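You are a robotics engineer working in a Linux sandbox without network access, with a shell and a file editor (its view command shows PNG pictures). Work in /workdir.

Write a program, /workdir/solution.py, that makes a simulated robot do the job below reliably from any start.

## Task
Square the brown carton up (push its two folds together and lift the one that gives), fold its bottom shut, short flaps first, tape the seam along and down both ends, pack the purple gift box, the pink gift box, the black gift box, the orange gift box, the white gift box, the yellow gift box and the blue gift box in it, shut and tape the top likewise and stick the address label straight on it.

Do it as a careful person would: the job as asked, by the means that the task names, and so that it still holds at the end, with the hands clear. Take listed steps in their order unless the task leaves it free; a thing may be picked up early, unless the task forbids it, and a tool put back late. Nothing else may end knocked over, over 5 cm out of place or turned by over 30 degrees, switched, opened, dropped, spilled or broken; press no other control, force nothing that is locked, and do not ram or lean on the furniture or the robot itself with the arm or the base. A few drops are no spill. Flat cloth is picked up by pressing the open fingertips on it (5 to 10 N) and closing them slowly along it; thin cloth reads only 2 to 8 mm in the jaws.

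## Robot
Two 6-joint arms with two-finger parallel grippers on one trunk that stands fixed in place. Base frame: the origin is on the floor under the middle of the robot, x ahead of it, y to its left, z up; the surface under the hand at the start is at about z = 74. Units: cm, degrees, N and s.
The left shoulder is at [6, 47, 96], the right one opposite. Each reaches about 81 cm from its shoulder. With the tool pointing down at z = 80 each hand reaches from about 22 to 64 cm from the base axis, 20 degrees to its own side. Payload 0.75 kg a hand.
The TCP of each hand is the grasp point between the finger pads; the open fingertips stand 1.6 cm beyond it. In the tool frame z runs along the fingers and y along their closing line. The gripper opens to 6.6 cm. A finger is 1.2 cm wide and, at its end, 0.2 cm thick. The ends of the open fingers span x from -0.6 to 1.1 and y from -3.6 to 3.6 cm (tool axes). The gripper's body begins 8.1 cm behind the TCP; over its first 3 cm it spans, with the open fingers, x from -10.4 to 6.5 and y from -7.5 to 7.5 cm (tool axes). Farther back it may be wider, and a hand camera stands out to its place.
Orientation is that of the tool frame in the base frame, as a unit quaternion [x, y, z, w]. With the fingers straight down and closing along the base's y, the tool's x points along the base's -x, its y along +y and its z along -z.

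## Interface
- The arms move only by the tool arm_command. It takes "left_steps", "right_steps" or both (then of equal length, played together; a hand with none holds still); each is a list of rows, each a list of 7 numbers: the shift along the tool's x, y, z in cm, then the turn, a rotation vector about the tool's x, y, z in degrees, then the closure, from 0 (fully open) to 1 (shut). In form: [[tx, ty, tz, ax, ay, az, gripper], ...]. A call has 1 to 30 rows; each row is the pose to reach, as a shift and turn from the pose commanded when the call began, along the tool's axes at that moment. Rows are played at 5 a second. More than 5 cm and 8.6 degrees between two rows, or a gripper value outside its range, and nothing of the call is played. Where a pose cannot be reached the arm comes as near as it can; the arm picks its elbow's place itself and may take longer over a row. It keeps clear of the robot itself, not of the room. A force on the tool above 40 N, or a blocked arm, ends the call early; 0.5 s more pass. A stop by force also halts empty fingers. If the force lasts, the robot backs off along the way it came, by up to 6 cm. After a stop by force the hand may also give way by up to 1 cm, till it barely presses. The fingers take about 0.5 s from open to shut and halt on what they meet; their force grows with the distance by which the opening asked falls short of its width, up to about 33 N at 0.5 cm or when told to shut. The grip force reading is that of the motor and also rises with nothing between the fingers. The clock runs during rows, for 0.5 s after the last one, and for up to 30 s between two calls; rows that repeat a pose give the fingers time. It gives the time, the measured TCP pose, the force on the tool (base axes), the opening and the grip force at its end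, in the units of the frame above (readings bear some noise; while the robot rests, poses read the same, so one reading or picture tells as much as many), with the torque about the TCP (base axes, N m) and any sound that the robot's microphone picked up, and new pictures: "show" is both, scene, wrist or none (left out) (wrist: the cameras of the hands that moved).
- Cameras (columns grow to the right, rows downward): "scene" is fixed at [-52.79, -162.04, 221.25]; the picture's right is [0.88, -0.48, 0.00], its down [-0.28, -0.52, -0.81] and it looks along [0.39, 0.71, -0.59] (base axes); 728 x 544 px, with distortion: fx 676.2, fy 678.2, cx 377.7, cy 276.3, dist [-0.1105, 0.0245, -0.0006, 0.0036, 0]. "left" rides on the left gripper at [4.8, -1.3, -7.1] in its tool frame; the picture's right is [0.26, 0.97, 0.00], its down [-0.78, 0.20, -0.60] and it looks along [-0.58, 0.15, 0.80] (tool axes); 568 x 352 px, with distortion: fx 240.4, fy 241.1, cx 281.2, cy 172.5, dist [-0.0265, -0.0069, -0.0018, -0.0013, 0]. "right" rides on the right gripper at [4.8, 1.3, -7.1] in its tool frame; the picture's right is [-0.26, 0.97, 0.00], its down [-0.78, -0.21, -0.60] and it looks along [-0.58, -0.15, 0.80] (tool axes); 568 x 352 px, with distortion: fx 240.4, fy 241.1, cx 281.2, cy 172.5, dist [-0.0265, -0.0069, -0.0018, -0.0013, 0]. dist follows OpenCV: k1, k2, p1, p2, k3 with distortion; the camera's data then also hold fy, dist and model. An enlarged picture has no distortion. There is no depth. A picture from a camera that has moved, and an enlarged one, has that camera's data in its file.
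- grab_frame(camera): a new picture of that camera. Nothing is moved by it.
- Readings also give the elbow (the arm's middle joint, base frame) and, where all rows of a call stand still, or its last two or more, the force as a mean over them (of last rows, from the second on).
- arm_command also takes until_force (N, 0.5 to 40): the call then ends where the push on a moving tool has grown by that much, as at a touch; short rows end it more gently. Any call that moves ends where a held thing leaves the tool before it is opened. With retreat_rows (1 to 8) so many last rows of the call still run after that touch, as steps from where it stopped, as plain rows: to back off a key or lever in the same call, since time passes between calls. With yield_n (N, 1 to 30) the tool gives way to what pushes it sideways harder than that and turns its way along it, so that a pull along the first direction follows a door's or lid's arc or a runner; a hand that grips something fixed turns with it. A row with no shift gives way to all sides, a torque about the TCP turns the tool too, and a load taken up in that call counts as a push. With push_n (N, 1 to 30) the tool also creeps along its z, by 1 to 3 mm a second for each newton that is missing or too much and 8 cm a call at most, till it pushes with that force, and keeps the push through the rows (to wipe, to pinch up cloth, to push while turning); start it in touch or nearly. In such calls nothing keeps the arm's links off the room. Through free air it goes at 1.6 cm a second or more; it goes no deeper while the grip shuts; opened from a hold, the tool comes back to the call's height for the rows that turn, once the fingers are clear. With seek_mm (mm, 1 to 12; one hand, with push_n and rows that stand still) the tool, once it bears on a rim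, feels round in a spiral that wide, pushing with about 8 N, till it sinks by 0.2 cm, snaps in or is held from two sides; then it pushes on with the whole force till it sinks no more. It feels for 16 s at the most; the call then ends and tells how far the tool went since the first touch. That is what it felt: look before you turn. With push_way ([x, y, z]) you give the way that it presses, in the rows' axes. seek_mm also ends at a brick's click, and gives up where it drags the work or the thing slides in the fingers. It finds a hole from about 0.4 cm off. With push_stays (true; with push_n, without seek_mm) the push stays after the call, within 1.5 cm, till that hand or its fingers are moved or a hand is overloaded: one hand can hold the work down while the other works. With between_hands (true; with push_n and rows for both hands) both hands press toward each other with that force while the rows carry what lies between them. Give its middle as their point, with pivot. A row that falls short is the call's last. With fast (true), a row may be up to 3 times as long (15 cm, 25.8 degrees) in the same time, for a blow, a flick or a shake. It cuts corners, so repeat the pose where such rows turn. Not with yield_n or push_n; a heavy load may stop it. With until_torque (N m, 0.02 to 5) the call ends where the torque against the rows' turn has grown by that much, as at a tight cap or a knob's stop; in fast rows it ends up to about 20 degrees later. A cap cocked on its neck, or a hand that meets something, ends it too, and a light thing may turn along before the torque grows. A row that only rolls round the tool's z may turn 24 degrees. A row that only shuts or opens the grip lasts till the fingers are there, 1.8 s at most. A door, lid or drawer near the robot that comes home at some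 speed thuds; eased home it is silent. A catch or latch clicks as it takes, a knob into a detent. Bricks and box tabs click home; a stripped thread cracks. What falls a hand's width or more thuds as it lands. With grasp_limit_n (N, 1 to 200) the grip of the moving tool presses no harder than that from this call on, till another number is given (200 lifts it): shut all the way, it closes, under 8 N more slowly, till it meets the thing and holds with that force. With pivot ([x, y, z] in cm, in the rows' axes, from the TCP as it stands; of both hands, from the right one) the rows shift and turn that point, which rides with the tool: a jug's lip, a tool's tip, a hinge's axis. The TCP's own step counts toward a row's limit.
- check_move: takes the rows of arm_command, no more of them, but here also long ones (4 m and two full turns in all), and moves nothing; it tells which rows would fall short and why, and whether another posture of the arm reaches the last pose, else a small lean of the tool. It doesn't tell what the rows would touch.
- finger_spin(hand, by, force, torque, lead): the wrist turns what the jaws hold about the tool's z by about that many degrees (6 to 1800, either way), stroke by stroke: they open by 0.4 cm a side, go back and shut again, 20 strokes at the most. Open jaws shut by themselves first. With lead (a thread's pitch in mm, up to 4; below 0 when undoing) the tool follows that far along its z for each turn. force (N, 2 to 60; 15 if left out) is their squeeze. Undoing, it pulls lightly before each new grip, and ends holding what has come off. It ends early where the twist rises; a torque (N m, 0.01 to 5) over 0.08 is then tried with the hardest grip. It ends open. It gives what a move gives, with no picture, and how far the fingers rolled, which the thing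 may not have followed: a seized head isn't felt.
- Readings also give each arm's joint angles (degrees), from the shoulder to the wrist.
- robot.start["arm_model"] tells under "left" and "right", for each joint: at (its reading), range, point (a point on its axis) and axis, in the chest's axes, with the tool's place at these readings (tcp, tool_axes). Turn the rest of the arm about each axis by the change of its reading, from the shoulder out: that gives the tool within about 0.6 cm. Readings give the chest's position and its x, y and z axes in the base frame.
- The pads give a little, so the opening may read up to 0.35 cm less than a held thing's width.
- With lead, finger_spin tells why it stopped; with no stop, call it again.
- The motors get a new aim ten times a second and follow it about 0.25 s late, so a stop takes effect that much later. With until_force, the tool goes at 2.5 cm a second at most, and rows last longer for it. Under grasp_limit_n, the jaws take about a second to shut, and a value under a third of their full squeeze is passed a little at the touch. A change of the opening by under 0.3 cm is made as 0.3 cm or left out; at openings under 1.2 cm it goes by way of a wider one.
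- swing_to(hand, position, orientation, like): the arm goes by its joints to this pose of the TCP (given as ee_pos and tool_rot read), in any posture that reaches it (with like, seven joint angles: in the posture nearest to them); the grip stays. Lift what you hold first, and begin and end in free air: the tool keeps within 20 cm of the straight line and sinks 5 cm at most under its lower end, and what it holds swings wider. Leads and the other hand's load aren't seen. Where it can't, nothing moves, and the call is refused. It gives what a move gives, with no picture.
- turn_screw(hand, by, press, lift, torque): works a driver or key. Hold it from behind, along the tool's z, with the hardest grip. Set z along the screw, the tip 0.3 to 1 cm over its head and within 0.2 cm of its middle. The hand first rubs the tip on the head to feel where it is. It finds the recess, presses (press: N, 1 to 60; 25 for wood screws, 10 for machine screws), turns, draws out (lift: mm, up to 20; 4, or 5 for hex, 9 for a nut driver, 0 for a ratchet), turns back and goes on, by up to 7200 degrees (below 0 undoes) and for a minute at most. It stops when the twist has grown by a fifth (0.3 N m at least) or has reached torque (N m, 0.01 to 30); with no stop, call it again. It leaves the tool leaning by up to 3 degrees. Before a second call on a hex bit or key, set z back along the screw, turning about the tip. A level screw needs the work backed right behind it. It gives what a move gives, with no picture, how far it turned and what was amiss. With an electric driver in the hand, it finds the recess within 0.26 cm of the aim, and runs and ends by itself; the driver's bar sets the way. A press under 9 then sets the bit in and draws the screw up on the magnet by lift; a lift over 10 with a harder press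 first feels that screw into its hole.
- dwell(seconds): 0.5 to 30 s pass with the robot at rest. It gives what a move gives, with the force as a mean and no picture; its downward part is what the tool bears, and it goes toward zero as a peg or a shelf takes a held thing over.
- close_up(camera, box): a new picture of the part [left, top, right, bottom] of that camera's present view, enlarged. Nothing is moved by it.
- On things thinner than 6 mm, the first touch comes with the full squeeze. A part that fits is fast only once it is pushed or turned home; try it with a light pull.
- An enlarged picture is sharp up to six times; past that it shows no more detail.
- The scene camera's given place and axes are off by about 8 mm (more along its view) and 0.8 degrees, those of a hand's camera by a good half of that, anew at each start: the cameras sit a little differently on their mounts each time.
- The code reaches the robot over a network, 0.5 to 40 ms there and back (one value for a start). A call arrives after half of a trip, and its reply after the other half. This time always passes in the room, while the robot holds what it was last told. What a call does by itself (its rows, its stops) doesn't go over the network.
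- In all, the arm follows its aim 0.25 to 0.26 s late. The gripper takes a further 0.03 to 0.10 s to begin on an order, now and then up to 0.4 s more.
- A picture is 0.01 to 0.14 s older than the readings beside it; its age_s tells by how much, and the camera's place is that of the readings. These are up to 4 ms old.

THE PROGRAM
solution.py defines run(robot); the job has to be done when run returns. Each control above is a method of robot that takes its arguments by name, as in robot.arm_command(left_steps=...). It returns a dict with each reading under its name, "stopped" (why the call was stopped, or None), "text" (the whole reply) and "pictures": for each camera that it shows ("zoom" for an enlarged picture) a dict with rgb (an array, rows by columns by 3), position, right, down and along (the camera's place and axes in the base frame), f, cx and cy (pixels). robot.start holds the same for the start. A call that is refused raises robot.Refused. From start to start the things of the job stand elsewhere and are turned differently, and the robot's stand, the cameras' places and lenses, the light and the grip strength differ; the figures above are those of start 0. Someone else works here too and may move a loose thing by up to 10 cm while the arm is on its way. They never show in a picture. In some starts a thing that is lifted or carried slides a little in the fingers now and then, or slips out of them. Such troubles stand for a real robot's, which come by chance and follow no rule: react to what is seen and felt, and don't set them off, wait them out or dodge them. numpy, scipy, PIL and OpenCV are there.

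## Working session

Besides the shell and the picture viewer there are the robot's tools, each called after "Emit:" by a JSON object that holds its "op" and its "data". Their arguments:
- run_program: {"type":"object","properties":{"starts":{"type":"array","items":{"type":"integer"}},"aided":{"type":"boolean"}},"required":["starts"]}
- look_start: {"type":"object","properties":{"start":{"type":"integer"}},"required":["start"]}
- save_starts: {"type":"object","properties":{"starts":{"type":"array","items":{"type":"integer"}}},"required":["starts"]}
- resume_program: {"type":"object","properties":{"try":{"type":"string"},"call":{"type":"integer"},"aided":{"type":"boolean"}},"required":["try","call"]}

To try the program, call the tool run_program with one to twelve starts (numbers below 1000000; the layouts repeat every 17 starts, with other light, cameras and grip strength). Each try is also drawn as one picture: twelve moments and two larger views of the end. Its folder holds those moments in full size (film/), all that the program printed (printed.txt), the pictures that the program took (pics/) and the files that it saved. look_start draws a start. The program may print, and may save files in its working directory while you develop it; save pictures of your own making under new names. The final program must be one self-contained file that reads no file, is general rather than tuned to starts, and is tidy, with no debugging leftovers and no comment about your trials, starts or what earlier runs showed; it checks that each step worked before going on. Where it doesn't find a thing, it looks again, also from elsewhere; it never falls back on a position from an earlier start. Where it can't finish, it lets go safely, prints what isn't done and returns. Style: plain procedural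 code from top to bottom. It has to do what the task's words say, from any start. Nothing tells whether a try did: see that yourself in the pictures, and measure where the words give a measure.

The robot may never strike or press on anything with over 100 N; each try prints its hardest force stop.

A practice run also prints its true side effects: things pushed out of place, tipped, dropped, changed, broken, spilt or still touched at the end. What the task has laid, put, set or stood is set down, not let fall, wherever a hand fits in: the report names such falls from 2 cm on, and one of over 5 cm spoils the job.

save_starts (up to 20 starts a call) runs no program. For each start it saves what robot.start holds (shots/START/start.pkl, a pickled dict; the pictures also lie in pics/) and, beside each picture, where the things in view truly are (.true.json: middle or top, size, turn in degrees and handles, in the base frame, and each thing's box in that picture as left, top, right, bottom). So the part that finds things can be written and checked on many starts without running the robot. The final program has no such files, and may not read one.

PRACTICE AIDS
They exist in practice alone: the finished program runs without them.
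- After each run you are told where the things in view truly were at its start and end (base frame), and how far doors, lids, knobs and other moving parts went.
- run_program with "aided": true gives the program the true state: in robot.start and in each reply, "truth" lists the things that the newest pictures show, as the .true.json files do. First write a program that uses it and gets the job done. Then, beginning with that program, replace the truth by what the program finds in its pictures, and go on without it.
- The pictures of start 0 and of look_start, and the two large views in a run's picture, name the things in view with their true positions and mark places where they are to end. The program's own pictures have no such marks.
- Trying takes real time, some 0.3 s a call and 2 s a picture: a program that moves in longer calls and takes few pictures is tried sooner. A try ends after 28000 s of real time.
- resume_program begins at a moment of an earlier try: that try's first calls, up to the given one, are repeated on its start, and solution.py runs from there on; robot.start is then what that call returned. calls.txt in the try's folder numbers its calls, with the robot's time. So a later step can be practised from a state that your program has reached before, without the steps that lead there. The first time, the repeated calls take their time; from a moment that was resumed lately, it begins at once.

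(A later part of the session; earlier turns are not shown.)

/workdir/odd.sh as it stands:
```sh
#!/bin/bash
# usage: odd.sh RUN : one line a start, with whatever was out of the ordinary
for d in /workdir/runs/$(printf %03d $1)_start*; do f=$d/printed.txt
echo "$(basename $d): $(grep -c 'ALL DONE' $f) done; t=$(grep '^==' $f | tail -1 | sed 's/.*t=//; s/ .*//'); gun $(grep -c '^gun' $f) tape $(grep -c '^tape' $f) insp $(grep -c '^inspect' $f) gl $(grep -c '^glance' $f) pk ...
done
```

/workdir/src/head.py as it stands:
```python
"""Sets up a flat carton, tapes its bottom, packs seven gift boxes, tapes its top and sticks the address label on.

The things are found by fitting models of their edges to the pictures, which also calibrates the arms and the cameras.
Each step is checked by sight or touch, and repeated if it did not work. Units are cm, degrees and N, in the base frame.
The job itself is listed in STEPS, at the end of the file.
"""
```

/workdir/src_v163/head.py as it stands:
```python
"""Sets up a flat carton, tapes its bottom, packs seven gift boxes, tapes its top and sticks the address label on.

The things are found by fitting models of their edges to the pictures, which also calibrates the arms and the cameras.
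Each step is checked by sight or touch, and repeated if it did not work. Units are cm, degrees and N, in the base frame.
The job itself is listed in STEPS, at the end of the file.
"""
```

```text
truly, at the end (base frame, cm): brown carton middle [44.0, 2.7, 79.2], turned -48.0 degrees; address label middle [40.5, -0.7, 84.5], turned -138.0 degrees; brown carton left top flap middle [32.6, 2.6, 83.9], turned to 89.9 degrees (shut 90.0, open 0.0); brown carton left wall middle [29.6, 5.8, 79.2], turned to 87.7 degrees (shut 90.0, open 0.0); brown carton front top flap middle [40.8, -0.2, 84.3], turned to 90.2 degrees (shut 90.0, open 0.0); brown carton back wall middle [31.5, -9.4, 79.2], turned to 92.3 degrees (shut 90.0, open 0.0); brown carton back top flap middle [34.7, -6.5, 84.3], turned to 90.2 degrees (shut 90.0, open 0.0); label feeder middle [59.8, 28.1, 77.7], turned -67.0 degrees; red tape gun middle [47.0, -32.2, 76.9], turned 29.0 degrees; brown carton right top flap middle [42.9, -9.4, 83.0], turned to 101.7 degrees (shut 90.0, open 0.0); brown carton right wall middle [45.9, -12.4, 79.2], turned to 87.7 degrees (shut 90.0, open 0.0); brown carton back bottom flap middle [34.7, -6.5, 74.2], turned to 90.0 degrees (shut 90.0, open 0.0); red spring middle [31.7, -62.0, 75.0], turned -90.0 degrees; brown carton right bottom flap middle [42.9, -9.3, 74.5], turned to 89.7 degrees (shut 90.0, open 0.0); tall bronze bearing middle [41.2, -62.0, 75.3], turned -90.0 degrees
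truly, parts that move: brown carton back wall turns from 90 (shut) to 0 (open) degrees: 178 at the start, 45 to 178 on the way, 92.3 at the end; brown carton back top flap turns from 90 (shut) to 0 (open) degrees: 0 at the start, -79.4 to 90.6 on the way, 90.2 at the end; brown carton right wall turns from 90 (shut) to 0 (open) degrees: 2 at the start, 2 to 135 on the way, 87.7 at the end; brown carton right top flap turns from 90 (shut) to 0 (open) degrees: -0 at the start, -0 to 167.4 on the way, 101.7 at the end; brown carton back bottom flap turns from 90 (shut) to 0 (open) degrees: 0 at the start, -4.4 to 90.6 on the way, 90 at the end; brown carton right bottom flap turns from 90 (shut) to 0 (open) degrees: -0 at the start, -0 to 163.1 on the way, 89.7 at the end; brown carton left bottom flap turns from 90 (shut) to 0 (open) degrees: 0 at the start, 0 to 162.5 on the way, 89.7 at the end; brown carton left wall turns from 90 (shut) to 0 (open) degrees: 2 at the start, 2 to 135 on the way, 87.7 at the end

start 450: the program ran to its end; ended at 977 s after 637 calls; force stops 0; side effects: none; picture: runs/166_start450/film.png
truly, at the start (base frame, cm): purple gift box middle [31.1, 24.6, 75.9], turned 59.0 degrees; brown carton inside top [34.8, 1.6, 82.8], turned -80.0 degrees; pink gift box middle [30.6, 40.3, 75.9], turned 74.0 degrees; black gift box middle [39.9, 22.8, 75.9], turned 163.0 degrees; orange gift box middle [41.1, 42.5, 75.9], turned 170.0 degrees; white gift box middle [44.6, -48.5, 75.9], turned -71.0 degrees; yellow gift box middle [40.5, -56.2, 75.9], turned 9.0 degrees; blue gift box middle [73.1, -49.1, 75.9], turned -163.0 degrees; address label middle [65.3, 25.1, 81.5], turned -71.0 degrees; brown carton back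 bottom flap middle [32.8, -15.9, 75.2], turned to 0.0 degrees (shut 90.0, open 0.0); brown carton back wall middle [42.1, -14.4, 75.2], turned to 178.0 degrees (shut 90.0, open 0.0); brown carton right bottom flap middle [33.8, -19.3, 74.5], turned to -0.0 degrees (shut 90.0, open 0.0); brown carton left wall middle [38.7, 5.8, 74.9], turned to 2.0 degrees (shut 90.0, open 0.0); brown carton left bottom flap middle [29.8, 4.3, 74.9], turned to 0.0 degrees (shut 90.0, open 0.0); brown carton right wall middle [42.7, -17.9, 74.5], turned to 2.0 degrees (shut 90.0, open 0.0); brown carton front bottom flap middle [30.0, 0.8, 74.2], turned to 0.0 degrees (shut 90.0, open 0.0)
truly, at the end (base frame, cm): brown carton middle [45.5, 3.8, 79.2], turned -50.0 degrees; address label middle [41.9, 0.4, 84.5], turned -139.0 degrees; brown carton front top flap middle [42.2, 1.0, 84.3], turned to 90.3 degrees (shut 90.0, open 0.0); brown carton back top flap middle [36.0, -5.2, 84.3], turned to 90.2 degrees (shut 90.0, open 0.0); label feeder middle [67.8, 25.9, 77.7], turned -71.0 degrees; brown carton right top flap middle [44.1, -8.3, 83.0], turned to 102.5 degrees (shut 90.0, open 0.0); brown carton back wall middle [32.7, -8.0, 79.2], turned to 92.3 degrees (shut 90.0, open 0.0); red tape gun middle [47.3, -33.5, 76.9], turned 9.0 degrees; brown carton right wall middle [47.0, -11.4, 79.2], turned to 87.7 degrees (shut 90.0, open 0.0)
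truly, parts that move: brown carton back bottom flap turns from 90 (shut) to 0 (open) degrees: 0 at the start, -4.3 to 90.6 on the way, 90 at the end; brown carton back wall turns from 90 (shut) to 0 (open) degrees: 178 at the start, 45 to 178 on the way, 92.3 at the end; brown carton right bottom flap turns from 90 (shut) to 0 (open) degrees: -0 at the start, -0 to 163.7 on the way, 89.7 at the end; brown carton left wall turns from 90 (shut) to 0 (open) degrees: 2 at the start, 2 to 135 on the way, 87.7 at the end; brown carton left bottom flap turns from 90 (shut) to 0 (open) degrees: 0 at the start, 0 to 162.4 on the way, 89.7 at the end; brown carton right wall turns from 90 (shut) to 0 (open) degrees: 2 at the start, 2 to 135 on the way, 87.7 at the end; brown carton front bottom flap turns from 90 (shut) to 0 (open) degrees: 0 at the start, -1.5 to 90.6 on the way, 90 at the end; brown carton back top flap turns from 90 (shut) to 0 (open) degrees: 0 at the start, -83 to 90.6 on the way, 90.2 at the end

start 451: the program ran to its end; ended at 990 s after 650 calls; force stops 0; side effects: none; picture: runs/166_start451/film.png
truly, at the start (base frame, cm): brown carton middle [31.7, 3.4, 74.2], turned -70.0 degrees; purple gift box middle [29.1, 25.8, 75.9], turned -6.0 degrees; brown carton inside top [27.5, 1.9, 82.8], turned -70.0 degrees; pink gift box middle [25.9, 41.0, 75.9], turned -132.0 degrees; black gift box middle [37.9, 23.2, 75.9], turned -122.0 degrees; orange gift box middle [35.4, 36.3, 75.9], turned 116.0 degrees; white gift box middle [36.6, -48.9, 75.9], turned -130.0 degrees; yellow gift box middle [48.9, -55.7, 75.9], turned 14.0 degrees; blue gift box middle [27.3, -50.7, 75.9], turned 168.0 degrees; address label middle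 [49.3, 25.2, 81.5], turned -53.0 degrees; brown carton back wall middle [37.5, -12.6, 75.2], turned to 178.0 degrees (shut 90.0, open 0.0); brown carton back bottom flap middle [28.7, -15.8, 75.2], turned to 0.0 degrees (shut 90.0, open 0.0); brown carton right wall middle [38.7, -15.9, 74.5], turned to 2.0 degrees (shut 90.0, open 0.0); brown carton right bottom flap middle [30.2, -18.9, 74.5], turned to -0.0 degrees (shut 90.0, open 0.0); brown carton back top flap middle [46.3, -9.4, 75.2], turned to 0.0 degrees (shut 90.0, open 0.0); brown carton right top flap middle [47.1, -12.8, 74.5], turned to -0.0 degrees (shut 90.0, open 0.0)
truly, at the end (base frame, cm): brown carton middle [44.0, 4.0, 79.2], turned -47.0 degrees; address label middle [40.7, 0.8, 84.5], turned -137.0 degrees; label feeder middle [51.3, 26.7, 77.7], turned -53.0 degrees; red tape gun middle [42.2, -34.8, 76.9], turned 10.0 degrees; brown carton front top flap middle [40.8, 1.1, 84.3], turned to 90.1 degrees (shut 90.0, open 0.0); brown carton back wall middle [31.6, -8.2, 79.2], turned to 92.2 degrees (shut 90.0, open 0.0); brown carton back top flap middle [34.8, -5.3, 84.3], turned to 90.1 degrees (shut 90.0, open 0.0); brown carton right top flap middle [43.1, -8.1, 83.0], turned to 102.0 degrees (shut 90.0, open 0.0); brown carton right wall middle [46.0, -11.1, 79.2], turned to 87.8 degrees (shut 90.0, open 0.0); red spring middle [31.7, -67.0, 75.0], turned -90.0 degrees
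truly, parts that move: brown carton back wall turns from 90 (shut) to 0 (open) degrees: 178 at the start, 45 to 178 on the way, 92.2 at the end; brown carton back bottom flap turns from 90 (shut) to 0 (open) degrees: 0 at the start, -5.6 to 90.5 on the way, 90 at the end; brown carton right wall turns from 90 (shut) to 0 (open) degrees: 2 at the start, 2 to 135 on the way, 87.8 at the end; brown carton right bottom flap turns from 90 (shut) to 0 (open) degrees: -0 at the start, -0 to 163 on the way, 89.7 at the end; brown carton back top flap turns from 90 (shut) to 0 (open) degrees: 0 at the start, -79.1 to 90.6 on the way, 90.1 at the end; brown carton right top flap turns from 90 (shut) to 0 (open) degrees: -0 at the start, -0 to 167.6 on the way, 102 at the end; brown carton left top flap turns from 90 (shut) to 0 (open) degrees: 0 at the start, 0 to 100.2 on the way, 89.9 at the end; brown carton left wall turns from 90 (shut) to 0 (open) degrees: 2 at the start, 2 to 135 on the way, 87.8 at the end
```

```bash
cd /workdir && python3 w/fin.py && cp solution.py final_v167.py && rm -rf src_v167 && cp -r src src_v167; ./odd.sh 166 | cut -c1-260; for s in 440 441 445 448; do echo == $s; grep -h "tape {\|LOST\|== 8\|== 5\|== 10" runs/166_start$s/printed.txt; done; cat w/endviews2.py
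```

```text
unused top: [] twice: set()
unused in ways_down {'hand'}
UNKNOWN in end_shows_tape {'grey_closing'}
2689 lines; longest 140 ; over 150: 0
166_start440: 1 done; t=1031; gun 10 tape 2 insp 10 gl 16 pk 7 | lies [ 0.2 -0.4 0. -0.6] 0.76  
166_start441: 1 done; t=1115; gun 13 tape 3 insp 12 gl 16 pk 7 | lies [ 0.1 -0.3 -0.8 -0.4] 0.86   (left hand): the held thing left the tool;LOST orange;
166_start442: 1 done; t=941; gun 10 tape 2 insp 10 gl 16 pk 7 | lies [ 0.2 0. 0.2 -0. ] 0.73  
166_start443: 1 done; t=961; gun 11 tape 2 insp 10 gl 16 pk 7 | lies [ 0.2 -0.4 -0.1 -2.7] 0.89  stopped: out of reach;stopped: out of reach;
166_start444: 1 done; t=972; gun 10 tape 2 insp 10 gl 16 pk 7 | lies [-0. -0.1 0.8 -0.4] 0.9  
166_start445: 1 done; t=1117; gun 21 tape 4 insp 16 gl 16 pk 7 | lies [ 0.2 -0.4 0.3 -0.2] 0.65  
166_start446: 1 done; t=962; gun 10 tape 2 insp 10 gl 16 pk 7 | lies [ 0.4 -0.4 -0.6 -1.4] 0.79  
166_start447: 1 done; t=969; gun 10 tape 2 insp 10 gl 16 pk 7 | lies [ 0.3 0.3 -0.5 -1.7] 0.76  stopped: out of reach;
166_start448: 1 done; t=999; gun 12 tape 2 insp 11 gl 16 pk 7 | lies [ 0.2 0.1 -0.2 -1.6] 0.74  
166_start449: 1 done; t=929; gun 10 tape 2 insp 10 gl 16 pk 7 | lies [ 0.1 -0.2 -0.4 -0.8] 0.85  
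166_start450: 1 done; t=969; gun 10 tape 2 insp 10 gl 16 pk 7 | lies [ 0. -0.2 -0.1 0.6] 0.84  
166_start451: 1 done; t=982; gun 10 tape 2 insp 10 gl 16 pk 7 | lies [ 0.2 -0.5 -0. -1.2] 0.74  
== 440
tape {'left': True, 'corner': True, 'right': True, 'top': np.True_}
== 5 tape_shut t=421 CHECKPOINT 268
== 8 pack_all t=757 CHECKPOINT 498
tape {'left': True, 'corner': True, 'right': True, 'top': np.True_}
== 10 tape_shut t=940 CHECKPOINT 614
== 441
tape {'left': True, 'corner': False, 'right': False, 'top': np.True_}
tape {'left': True, 'corner': True, 'right': True, 'top': np.True_}
== 5 tape_shut t=439 CHECKPOINT 278
LOST orange
== 8 pack_all t=828 CHECKPOINT 549
tape {'left': True, 'corner': True, 'right': True, 'top': np.True_}
== 10 tape_shut t=1019 CHECKPOINT 665
== 445
tape {'left': True, 'corner': True, 'right': True, 'top': np.True_}
== 5 tape_shut t=370 CHECKPOINT 250
== 8 pack_all t=661 CHECKPOINT 446
tape {'left': True, 'corner': False, 'right': False, 'top': np.True_}
tape {'left': True, 'corner': False, 'right': False, 'top': np.True_}
tape {'left': True, 'corner': True, 'right': True, 'top': np.True_}
== 10 tape_shut t=1022 CHECKPOINT 694
== 448
tape {'left': True, 'corner': True, 'right': True, 'top': np.True_}
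== 5 tape_shut t=414 CHECKPOINT 261
== 8 pack_all t=712 CHECKPOINT 466
tape {'left': True, 'corner': True, 'right': True, 'top': np.True_}
== 10 tape_shut t=904 CHECKPOINT 586
"""views of both end walls after the top was taped, from a final-build batch"""
import sys,glob,os,cv2,json,numpy as np
rows=[]
for d in sorted(glob.glob('runs/%s_start*'%sys.argv[1])):
    fs=sorted(glob.glob(d+'/pics/*.png'),key=lambda f:int(os.path.basename(f).split('_')[0]))
    num=lambda f:int(os.path.basename(f).split('_')[0]); last=num(fs[-1])
    u=np.array([np.cos(np.radians(-48)),np.sin(np.radians(-48)),0]); C=np.array([37.3,-2.7,81.]); ims=[]
    for end,cam in ((-1,'left'),(1,'right')):
        best=None
        for f in fs:
            if cam not in f or not last-88<num(f)<last-62: continue
            j=json.load(open(f[:-3]+'json')); e=np.array(j['position']); P=C+end*12*u; v=e-P; dist=np.linalg.norm(v)
            a=np.array(j['along']); z=-v@a; x=-v@np.array(j['right'])/z; y=-v@np.array(j['down'])/z
            s=end*v@u/dist
            if z>5 and abs(x)<0.9 and abs(y)<0.9 and (best is None or s>best[0]): best=(s,f,j['cx']+j['f']*x,j['cy']+j['f']*y)
        if best is None: ims.append(np.zeros((190,300,3),np.uint8)); continue
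        im=cv2.imread(best[1]); x0=int(np.clip(best[2]-150,0,im.shape[1]-300)); y0=int(np.clip(best[3]-95,0,im.shape[0]-190)); im=im[y0:y0+190,x0:x0+300].copy()
        cv2.putText(im,'%s %s %d'%(d[-3:],cam,num(best[1])),(4,16),0,0.5,(0,255,0),2); ims.append(im)
    rows.append(np.hstack(ims))
rows+=[rows[0]*0]*(-len(rows)%3)
cv2.imwrite('w/m.png',np.vstack([np.hstack(rows[k:k+3]) for k in range(0,len(rows),3)]))
```

```bash
cd /workdir && for s in 441 445; do echo == $s; awk '/== 4 fold/,/== 5 tape/; /== 9 fold/,/== 10 tape/' runs/166_start$s/printed.txt | grep -v "^glance" | cut -c1-120; done; grep -h -A3 "packed blue" runs/166_start*/printed.txt | grep -c inspect; for s in 440 441 442 443 444 445 446 447 448 449 450 451; do grep -A4 "packed blue" runs/166_start$s/printed.txt | awk '/== 8/{exit} /inspect/{printf "%s | ", substr($0,9,24)}'; echo; done
```

```text
== 441
== 4 fold_long_flaps t=245 CHECKPOINT 133
gun [142.6   1.    1.2  -0.4   0.1] 0.3 0.61
gun [142.7   0.7   1.1   0.    0.3] 0.5 0.72
   press -9.6 -4.9 [-2.1 -0.1 -0. ] 2.25
   press -9.1 -4.9 [-2.2 -0.1 -0. ] 2.28
   press -8.8 -4.9 [-2.3 -0.1 -0. ] 2.31
   press -8.8 -3.0 [-2.2 -0.  -0.1] 2.32
   press -8.4 -3.0 [-2.6 -0.3 -0.2] 2.32
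   press -8.4 -1.2 [-2.5 -0.1  0. ] 2.32
gun [142.7   0.8   1.2  -0.3   0.8] 0.5 0.62
   slope (-6, -6) 0.9715159562709533
gun [137.7   0.9   0.9  -0.4  -3. ] 0.4 0.32
   press 13.0 -0.7 [2.1 1.  0.3] 2.3
   press 13.0 -0.7 [2.  1.1 0.2] 2.33
   press 13.0 -2.9 [2.  1.  0.6] 2.34
   press 13.0 -4.6 [2.  1.  0.5] 2.34
   press 13.0 -5.9 [1.7 0.9 0.5] 2.34
gun [140.8   0.9   1.3  -0.2  -0.5] 0.5 0.43
inspect [ 36.2  -2.3 -51.    2.4  93.1  92.2 107.8 107.6] [np.float64(0.61)]
tape {'left': True, 'corner': False, 'right': False, 'top': np.True_}
gun [142.2   0.9   1.1   0.    0.1] 0.4 0.69
   slope (-6, -6) 0.9605220841517186
gun [141.6   0.9   1.1   0.3   0.3] 0.3 0.6
   press 13.0 -0.7 [1.  0.3 0.3] 2.17
   press 12.3 -0.7 [1.6 0.6 0.5] 2.18
   press 11.9 -0.7 [2.  0.7 0.6] 2.18
   press 11.9 -0.7 [2.  0.8 0.7] 2.18
   press 11.9 -2.9 [2.  1.1 0.9] 2.18
   press 11.9 -4.6 [2.  1.1 0.9] 2.18
   press 11.9 -5.9 [1.9 1.1 0.9] 2.18
gun [143.7   0.8   1.   -0.2  -1.6] 0.4 0.61
inspect [ 36.4  -2.4 -51.2   2.   91.   91.  107.8 107. ] [np.float64(0.68)]
tape {'left': True, 'corner': True, 'right': True, 'top': np.True_}
== 5 tape_shut t=439 CHECKPOINT 278
== 9 fold_top_flaps t=901 CHECKPOINT 577
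gun [140.5   0.9   1.1  -0.2  -0.3] 0.4 0.45
gun [140.8   0.7   1.2  -0.3   0.4] 0.5 0.71
   press -9.6 -4.9 [-2.  -0.  -0.1] 2.25
   press -9.1 -4.9 [-2.2 -0.1 -0.1] 2.28
   press -8.8 -4.9 [-2.4 -0.2 -0.1] 2.3
   press -8.8 -3.0 [-2.4 -0.2 -0.4] 2.31
   press -8.8 -1.2 [-2.3 -0.2 -0.4] 2.31
gun [140.9   0.8   1.2  -0.3   1. ] 0.5 0.71
   slope (-2, 4) 0.9679423458309042
gun [141.    1.    1.4   0.7  -0.2] 0.3 0.58
   press 13.0 -0.7 [1.4 0.7 0.5] 2.18
   press 12.7 -0.7 [1.7 0.9 0.7] 2.18
   press 12.7 -0.7 [1.7 0.9 0.9] 2.18
   press 12.7 -2.9 [1.7 0.8 0.7] 2.18
   press 12.7 -4.6 [1.6 0.7 0.8] 2.2
   press 12.7 -5.9 [1.5 0.9 0.6] 2.21
gun [141.7   1.2   1.1  -0.3  -2.5] 0.3 0.6
inspect [ 36.9  -3.8 -52.8  -1.8  91.4  92.1  98.2 104.1] [np.float64(0.66)]
tape {'left': True, 'corner': True, 'right': True, 'top': np.True_}
== 10 tape_shut t=1019 CHECKPOINT 665
== 445
== 4 fold_long_flaps t=246 CHECKPOINT 158
gun [131.    1.    1.2  -0.4  -0.1] 0.3 0.68
gun [140.5   1.2   1.1  -0.5  -0. ] 0.2 0.68
gun [140.7   0.9   1.1  -0.2   0.3] 0.6 0.63
   press -9.6 -4.9 [-1.7 -0.2 -0.5] 2.29
   press -8.9 -4.9 [-1.9 -0.3 -0.4] 2.35
   press -8.3 -4.9 [-2.2 -0.3 -0.3] 2.38
   press -7.9 -4.9 [-2.2 -0.1 -0.3] 2.41
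   press -7.6 -4.9 [-2.4 -0.2 -0.2] 2.44
   press -7.6 -3.0 [-2.  -0.1 -0.1] 2.44
   press -7.6 -1.2 [-2.  -0.   0.3] 2.44
gun [140.5   1.3   1.2  -0.1   0.4] 0.5 0.69
   slope (-6, -6) 0.9725398467370793
gun [140.7   1.4   1.5   0.2  -0.6] 0.4 0.62
   press 13.0 -0.7 [1.  0.4 0.2] 2.2
   press 12.3 -0.7 [1.6 0.7 0.6] 2.23
   press 12.3 -0.7 [1.6 0.7 0.6] 2.23
   press 12.3 -2.9 [1.6 0.8 0.9] 2.23
   press 12.3 -4.6 [1.5 0.9 0.9] 2.23
   press 12.3 -5.9 [1.5 0.9 0.9] 2.23
gun [144.7   1.1   1.1  -0.1  -2.6] 0.7 0.45
inspect [ 37.   -3.5 -53.    2.6  93.   89.8 107.8 109.1] [np.float64(0.62)]
tape {'left': True, 'corner': True, 'right': True, 'top': np.True_}
== 5 tape_shut t=370 CHECKPOINT 250
== 9 fold_top_flaps t=740 CHECKPOINT 478
gun [143.7   0.9   1.4   0.   -0.6] 0.5 0.21
gun [128.6   1.1   1.1  -0.5   0. ] 0.3 0.72
gun [139.5   1.2   0.9  -0.3   0.1] 0.2 0.69
gun [139.5   1.    1.1  -0.2  -0.2] 0.4 0.78
   press -9.6 -4.9 [-1.7 -0.1 -0.3] 2.29
   press -8.9 -4.9 [-1.7 -0.1 -0.3] 2.32
   press -8.2 -4.9 [-2.3 -0.2 -0.4] 2.35
   press -8.2 -3.0 [-2.  -0.2 -0.4] 2.38
   press -7.6 -3.0 [-2.3  0.  -0.2] 2.41
   press -7.6 -1.2 [-2.1 -0.2 -0.6] 2.44
gun [138.3   1.4   1.2  -0.1   0.7] 0.4 0.79
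   slope (8, 13) 0.9695586517972092
gun [140.4   1.3   1.3   0.1  -0.8] 0.3 0.63
   press 13.0 -0.7 [0.5 0.3 0.3] 2.38
   press 12.3 -0.7 [ 0.6  0.6 -0.2] 2.49
   press 13.0 -1.4 [0.  0.3 0.1] 2.49
   press 13.0 -2.2 [0.1 0.4 0.2] 2.49
gun [141.7   1.    1.2  -0.2   0.5] 0.7 0.31
inspect [ 37.1  -4.  -49.5  -2.5  90.2  89.8  97.9 102.8] [np.float64(0.66)]
tape {'left': True, 'corner': False, 'right': False, 'top': np.True_}
gun [131.9   1.1   1.2  -0.4  -0.2] 0.3 0.64
gun [140.1   1.2   1.1  -0.5  -0. ] 0.2 0.64
   slope (8, 13) 0.9623672055167173
gun [140.7   1.1   1.4  -0.2  -0.6] 0.4 0.61
   press 13.0 -0.7 [0.6 0.5 0. ] 2.32
   press 12.3 -0.7 [ 0.9  0.5 -0.2] 2.44
   press 12.3 -0.7 [ 0.6  0.5 -0.1] 2.49
   press 13.0 -1.4 [0.  0.3 0.1] 2.49
   press 13.0 -2.2 [ 0.   0.1 -0. ] 2.49
gun [141.8   0.8   1.1  -0.4  -0.3] 0.7 0.28
inspect [ 37.4  -4.4 -49.1  -0.8  84.7  91.8  98.5 102.7] [np.float64(0.42)]
inspect [ 37.5  -4.6 -49.1  -2.1  92.   91.5  98.1 102.9] [np.float64(0.42), np.float64(0.72)]
tape {'left': True, 'corner': False, 'right': False, 'top': np.True_}
gun [134.8   0.8   1.2  -0.4  -0.1] 0.3 0.64
gun [140.9   0.9   1.2  -0.4  -0.1] 0.2 0.63
   slope (2, 8) 0.9612235240227706
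gun [141.    0.8   1.5   0.1  -0.6] 0.3 0.59
   press 13.0 -0.7 [0.8 0.5 0.6] 2.2
   press 12.3 -0.7 [1.4 0.8 1. ] 2.23
   press 11.8 -0.7 [1.9 0.9 1. ] 2.23
   press 11.8 -0.7 [1.9 0.9 1. ] 2.23
   press 11.8 -2.9 [1.2 0.7 0.5] 2.38
   press 11.1 -2.9 [1.3 0.7 0.1] 2.58
   press 11.1 -4.6 [1.1 0.6 0. ] 2.58
   press 11.1 -5.9 [1.  0.6 0.4] 2.58
gun [142.1   0.9   1.1  -0.3  -0.9] 0.7 0.32
inspect [ 37.6  -4.7 -49.6  -1.   87.5  91.   98.1 102.9] [np.float64(0.49)]
inspect [ 37.6  -4.8 -50.3  -2.4  91.7  92.2  98.  103. ] [np.float64(0.49), np.float64(0.69)]
tape {'left': True, 'corner': True, 'right': True, 'top': np.True_}
== 10 tape_shut t=1022 CHECKPOINT 694
13
[ 36.5  -3.6 -50.   -2.4 | 
[ 36.   -2.1 -51.   -1.5 | [ 36.9  -3.5 -49.9  -0.5 | 
[ 36.9  -3.6 -49.3  -2.2 | 
[ 36.2  -3.9 -49.7  -2.9 | 
[ 36.5  -2.5 -49.7  -2.8 | 
[ 36.5  -3.6 -50.5  -2.7 | 
[ 37.5  -2.9 -50.5  -2.4 | 
[ 36.9  -3.2 -49.6  -2.8 | 
[ 37.6  -2.9 -49.8  -1.5 | 
[ 36.7  -3.6 -50.3  -2.5 | 
[ 36.6  -3.2 -51.3  -2.6 | 
[ 37.   -3.  -50.   -2.4 | 
```

```bash
cd /workdir && sed -i 's/last-88<num(f)<last-62/last-92<num(f)<last-64/' w/endviews2.py && python3 w/endviews2.py 166
```

```text
(no output)
```

View /workdir/w/m.png

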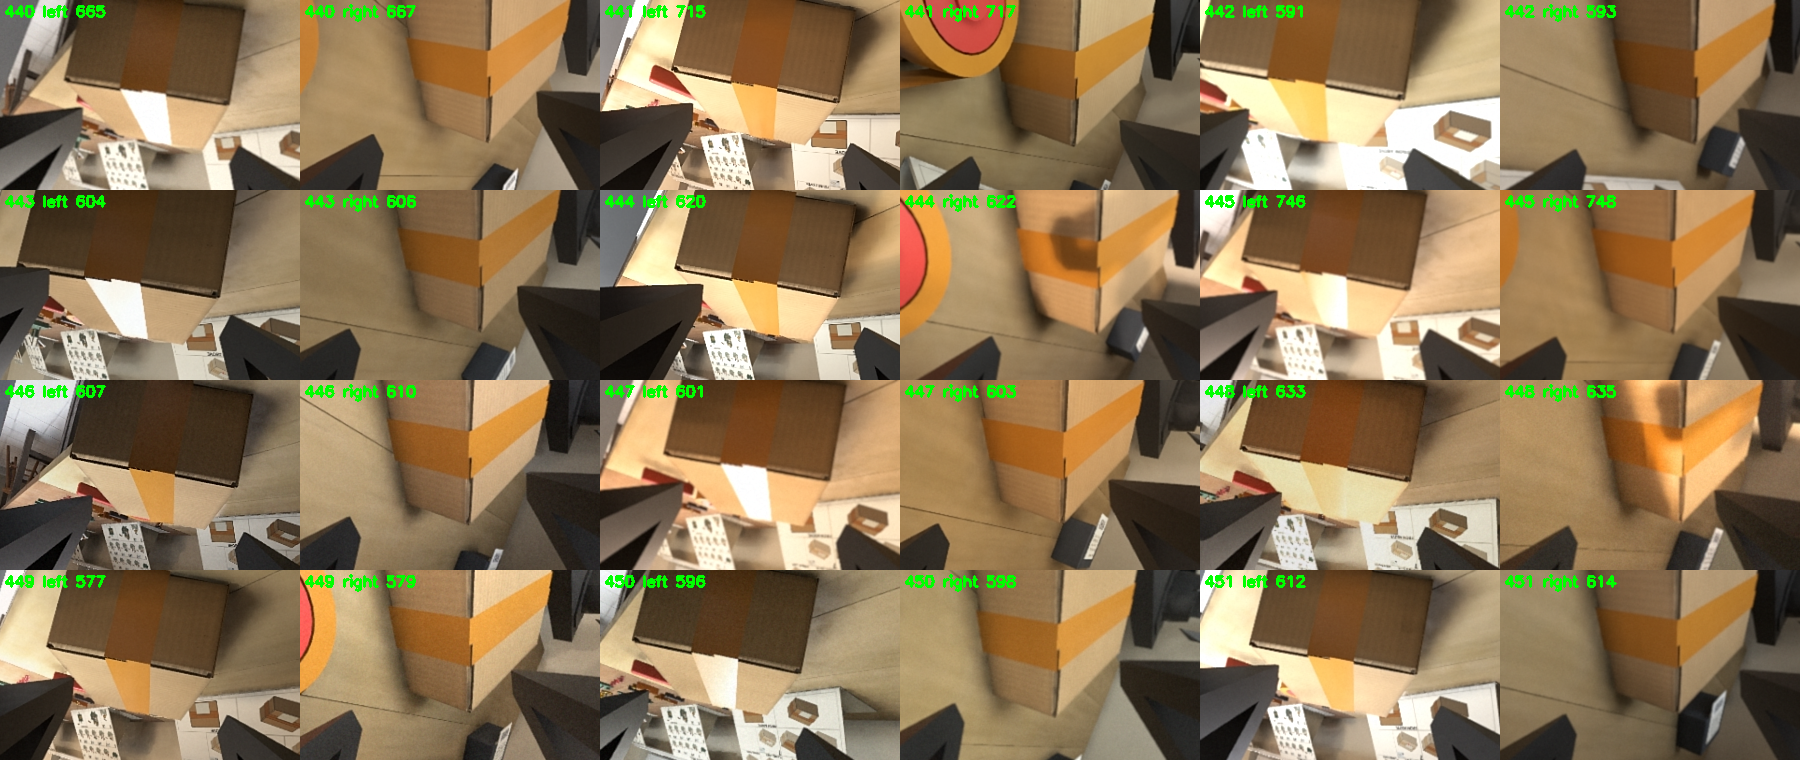

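Emit:
{"op": "run_program", "data": {"starts": [452,453,454,455,456,457,458,459,460,461,462,463]}}

```text
start 452: the program ran to its end; ended at 1062 s after 734 calls; force stops 0; side effects: none; picture: runs/167_start452/film.png
truly, at the start (base frame, cm): purple gift box middle [40.8, 28.7, 75.9], turned 134.0 degrees; brown carton inside top [33.2, 0.2, 82.8], turned -74.0 degrees; pink gift box middle [32.0, 34.3, 75.9], turned -99.0 degrees; black gift box middle [33.2, 18.8, 75.9], turned -52.0 degrees; orange gift box middle [61.1, 5.8, 75.9], turned 130.0 degrees; white gift box middle [69.2, -52.4, 75.9], turned -145.0 degrees; yellow gift box middle [52.1, -52.7, 75.9], turned -158.0 degrees; blue gift box middle [73.2, -38.5, 75.9], turned 94.0 degrees; address label middle [59.4, 27.7, 81.5], turned -77.0 degrees; brown carton back bottom flap middle [33.2, -17.5, 75.2], turned to 0.0 degrees (shut 90.0, open 0.0); brown carton left wall middle [36.5, 4.8, 74.9], turned to 2.0 degrees (shut 90.0, open 0.0); brown carton back wall middle [42.2, -14.9, 75.2], turned to 178.0 degrees (shut 90.0, open 0.0); brown carton left bottom flap middle [27.9, 2.3, 74.9], turned to 0.0 degrees (shut 90.0, open 0.0); brown carton left top flap middle [45.1, 7.3, 74.9], turned to 0.0 degrees (shut 90.0, open 0.0); brown carton front bottom flap middle [28.5, -1.2, 74.2], turned to 0.0 degrees (shut 90.0, open 0.0); brown carton front top flap middle [46.5, 4.1, 74.2], turned to 0.0 degrees (shut 90.0, open 0.0)
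truly, at the end (base frame, cm): brown carton middle [43.8, 2.0, 79.2], turned -50.0 degrees; address label middle [40.3, -1.6, 84.5], turned -140.0 degrees; brown carton left top flap middle [32.4, 2.2, 83.9], turned to 90.0 degrees (shut 90.0, open 0.0); brown carton left wall middle [29.5, 5.4, 79.2], turned to 87.7 degrees (shut 90.0, open 0.0); brown carton front top flap middle [40.5, -0.8, 84.3], turned to 90.2 degrees (shut 90.0, open 0.0); red tape gun middle [44.8, -34.0, 76.9], turned -5.0 degrees; brown carton back top flap middle [34.3, -7.0, 84.3], turned to 90.2 degrees (shut 90.0, open 0.0); brown carton back wall middle [31.0, -9.8, 79.2], turned to 92.3 degrees (shut 90.0, open 0.0); brown carton right top flap middle [42.5, -10.1, 82.9], turned to 103.0 degrees (shut 90.0, open 0.0); label feeder middle [61.9, 28.3, 77.7], turned -77.0 degrees; brown carton right wall middle [45.3, -13.2, 79.2], turned to 87.7 degrees (shut 90.0, open 0.0); red spring middle [36.7, -67.0, 75.0], turned -90.0 degrees
truly, parts that move: brown carton back bottom flap turns from 90 (shut) to 0 (open) degrees: 0 at the start, -4.1 to 90.6 on the way, 90 at the end; brown carton left wall turns from 90 (shut) to 0 (open) degrees: 2 at the start, 2 to 135 on the way, 87.7 at the end; brown carton back wall turns from 90 (shut) to 0 (open) degrees: 178 at the start, 45 to 178 on the way, 92.3 at the end; brown carton left bottom flap turns from 90 (shut) to 0 (open) degrees: 0 at the start, 0 to 162.3 on the way, 89.7 at the end; brown carton left top flap turns from 90 (shut) to 0 (open) degrees: 0 at the start, 0 to 100.1 on the way, 90 at the end; brown carton front bottom flap turns from 90 (shut) to 0 (open) degrees: 0 at the start, -1.5 to 90.6 on the way, 90 at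 the end; brown carton front top flap turns from 90 (shut) to 0 (open) degrees: 0 at the start, -78.1 to 90.3 on the way, 90.2 at the end; brown carton back top flap turns from 90 (shut) to 0 (open) degrees: 0 at the start, -80.1 to 90.6 on the way, 90.2 at the end

start 453: the program ran to its end; ended at 946 s after 654 calls; force stops 0; side effects: none; picture: runs/167_start453/film.png
truly, at the start (base frame, cm): purple gift box middle [38.9, 48.1, 75.9], turned -180.0 degrees; brown carton inside top [30.8, 10.0, 82.8], turned -68.0 degrees; pink gift box middle [26.5, 36.0, 75.9], turned -167.0 degrees; black gift box middle [54.3, 16.5, 75.9], turned 94.0 degrees; orange gift box middle [37.5, 36.9, 75.9], turned -27.0 degrees; white gift box middle [36.2, -45.2, 75.9], turned -84.0 degrees; yellow gift box middle [72.6, -36.1, 75.9], turned 73.0 degrees; blue gift box middle [65.0, -26.1, 75.9], turned -179.0 degrees; address label middle [50.6, 34.7, 81.5], turned -83.0 degrees; brown carton back bottom flap middle [32.5, -7.6, 75.2], turned to 0.0 degrees (shut 90.0, open 0.0); brown carton right bottom flap middle [34.1, -10.8, 74.5], turned to -0.0 degrees (shut 90.0, open 0.0); brown carton left wall middle [33.7, 14.9, 74.9], turned to 2.0 degrees (shut 90.0, open 0.0); brown carton back wall middle [41.2, -4.2, 75.2], turned to 178.0 degrees (shut 90.0, open 0.0); brown carton left top flap middle [42.1, 18.2, 74.9], turned to 0.0 degrees (shut 90.0, open 0.0); brown carton front bottom flap middle [26.3, 8.2, 74.2], turned to 0.0 degrees (shut 90.0, open 0.0); brown carton right wall middle [42.5, -7.5, 74.5], turned to 2.0 degrees (shut 90.0, open 0.0)
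truly, at the end (base frame, cm): brown carton middle [43.9, 4.8, 79.2], turned -47.0 degrees; address label middle [40.4, 1.3, 84.5], turned -137.0 degrees; brown carton left top flap middle [32.5, 4.5, 83.9], turned to 90.0 degrees (shut 90.0, open 0.0); brown carton front top flap middle [40.7, 1.9, 84.3], turned to 90.2 degrees (shut 90.0, open 0.0); label feeder middle [53.2, 35.0, 77.7], turned -83.0 degrees; brown carton back top flap middle [34.9, -4.6, 84.3], turned to 90.2 degrees (shut 90.0, open 0.0); brown carton right top flap middle [43.2, -7.3, 82.9], turned to 103.8 degrees (shut 90.0, open 0.0); red tape gun middle [40.4, -31.3, 76.9], turned 9.0 degrees; brown carton back wall middle [31.7, -7.6, 79.2], turned to 92.3 degrees (shut 90.0, open 0.0); brown carton right wall middle [46.2, -10.2, 79.2], turned to 87.7 degrees (shut 90.0, open 0.0); red spring middle [31.7, -57.0, 75.0], turned -90.0 degrees
truly, parts that move: brown carton back bottom flap turns from 90 (shut) to 0 (open) degrees: 0 at the start, -5.8 to 90.6 on the way, 90 at the end; brown carton right bottom flap turns from 90 (shut) to 0 (open) degrees: -0 at the start, -0 to 163.4 on the way, 89.7 at the end; brown carton left wall turns from 90 (shut) to 0 (open) degrees: 2 at the start, 2 to 135 on the way, 87.7 at the end; brown carton back wall turns from 90 (shut) to 0 (open) degrees: 178 at the start, 45 to 178 on the way, 92.3 at the end; brown carton left top flap turns from 90 (shut) to 0 (open) degrees: 0 at the start, 0 to 100.1 on the way, 90 at the end; brown carton front bottom flap turns from 90 (shut) to 0 (open) degrees: 0 at the start, 0 to 90.6 on the way, 90 at the end; brown carton right wall turns from 90 (shut) to 0 (open) degrees: 2 at the start, 2 to 135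 on the way, 87.7 at the end; brown carton left bottom flap turns from 90 (shut) to 0 (open) degrees: 0 at the start, 0 to 162.6 on the way, 89.7 at the end

start 454: the program ran to its end; ended at 891 s after 603 calls; force stops 0; side effects: none; picture: runs/167_start454/film.png
truly, at the start (base frame, cm): purple gift box middle [25.7, 24.2, 75.9], turned -144.0 degrees; brown carton inside top [30.2, 7.5, 82.8], turned -90.0 degrees; pink gift box middle [43.5, 41.7, 75.9], turned -77.0 degrees; black gift box middle [54.0, 21.2, 75.9], turned 89.0 degrees; orange gift box middle [27.3, 44.6, 75.9], turned -160.0 degrees; white gift box middle [28.1, -44.1, 75.9], turned -8.0 degrees; yellow gift box middle [57.5, -46.8, 75.9], turned -39.0 degrees; blue gift box middle [34.7, -53.6, 75.9], turned -169.0 degrees; address label middle [46.2, 31.0, 81.5], turned -90.0 degrees; brown carton left wall middle [34.7, 11.0, 74.9], turned to 2.0 degrees (shut 90.0, open 0.0); brown carton left top flap middle [43.7, 11.0, 74.9], turned to 0.0 degrees (shut 90.0, open 0.0); brown carton back wall middle [34.7, -9.5, 75.2], turned to 178.0 degrees (shut 90.0, open 0.0); label feeder middle [48.8, 31.0, 77.7], turned -90.0 degrees; brown carton back bottom flap middle [25.3, -9.5, 75.2], turned to 0.0 degrees (shut 90.0, open 0.0); brown carton front top flap middle [44.1, 7.5, 74.2], turned to 0.0 degrees (shut 90.0, open 0.0); brown carton left bottom flap middle [25.7, 11.0, 74.9], turned to 0.0 degrees (shut 90.0, open 0.0)
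truly, at the end (base frame, cm): brown carton middle [44.4, 3.2, 79.2], turned -50.0 degrees; address label middle [40.7, 0.0, 84.5], turned -141.0 degrees; label feeder middle [48.8, 31.0, 77.7], turned -90.0 degrees; red tape gun middle [36.6, -32.5, 76.9], turned 3.0 degrees; brown carton left top flap middle [33.0, 3.5, 83.9], turned to 89.9 degrees (shut 90.0, open 0.0); brown carton left wall middle [30.1, 6.7, 79.2], turned to 87.7 degrees (shut 90.0, open 0.0); brown carton front top flap middle [41.1, 0.5, 84.3], turned to 90.2 degrees (shut 90.0, open 0.0); brown carton back wall middle [31.6, -8.5, 79.3], turned to 92.3 degrees (shut 90.0, open 0.0); brown carton back top flap middle [34.9, -5.7, 84.3], turned to 90.2 degrees (shut 90.0, open 0.0); brown carton right top flap middle [43.1, -8.8, 83.0], turned to 102.0 degrees (shut 90.0, open 0.0); brown carton right wall middle [45.9, -11.9, 79.2], turned to 87.7 degrees (shut 90.0, open 0.0); red spring middle [26.7, -62.0, 75.0], turned -90.0 degrees; tall bronze bearing middle [36.2, -62.0, 75.3], turned -90.0 degrees; red spring middle [26.7, -67.2, 75.0], turned -20.0 degrees; low brass bearing middle [36.2, -68.0, 74.8], turned -87.0 degrees; dark bearing cap middle [47.7, -62.5, 74.9], turned -87.0 degrees
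truly, parts that move: brown carton left wall turns from 90 (shut) to 0 (open) degrees: 2 at the start, 2 to 135 on the way, 87.7 at the end; brown carton left top flap turns from 90 (shut) to 0 (open) degrees: 0 at the start, 0 to 100 on the way, 89.9 at the end; brown carton back wall turns from 90 (shut) to 0 (open) degrees: 178 at the start, 45 to 178 on the way, 92.3 at the end; brown carton back bottom flap turns from 90 (shut) to 0 (open) degrees: 0 at the start, -4.4 to 90.6 on the way, 90.1 at the end; brown carton front top flap turns from 90 (shut) to 0 (open) degrees: 0 at the start, -78.2 to 90.3 on the way, 90.2 at the end; brown carton left bottom flap turns from 90 (shut) to 0 (open) degrees: 0 at the start, 0 to 162.7 on the way, 89.7 at the end; brown carton back top flap turns from 90 (shut) to 0 (open) degrees: 0 at the start, -80.4 to 90.6 on the way, 90.2 at the end; brown carton front bottom flap turns from 90 (shut) to 0 (open) degrees: 0 at the start, -1.5 to 90.6 on the way, 90 at the end

start 455: the program ran to its end; ended at 933 s after 636 calls; force stops 0; side effects: none; picture: runs/167_start455/film.png
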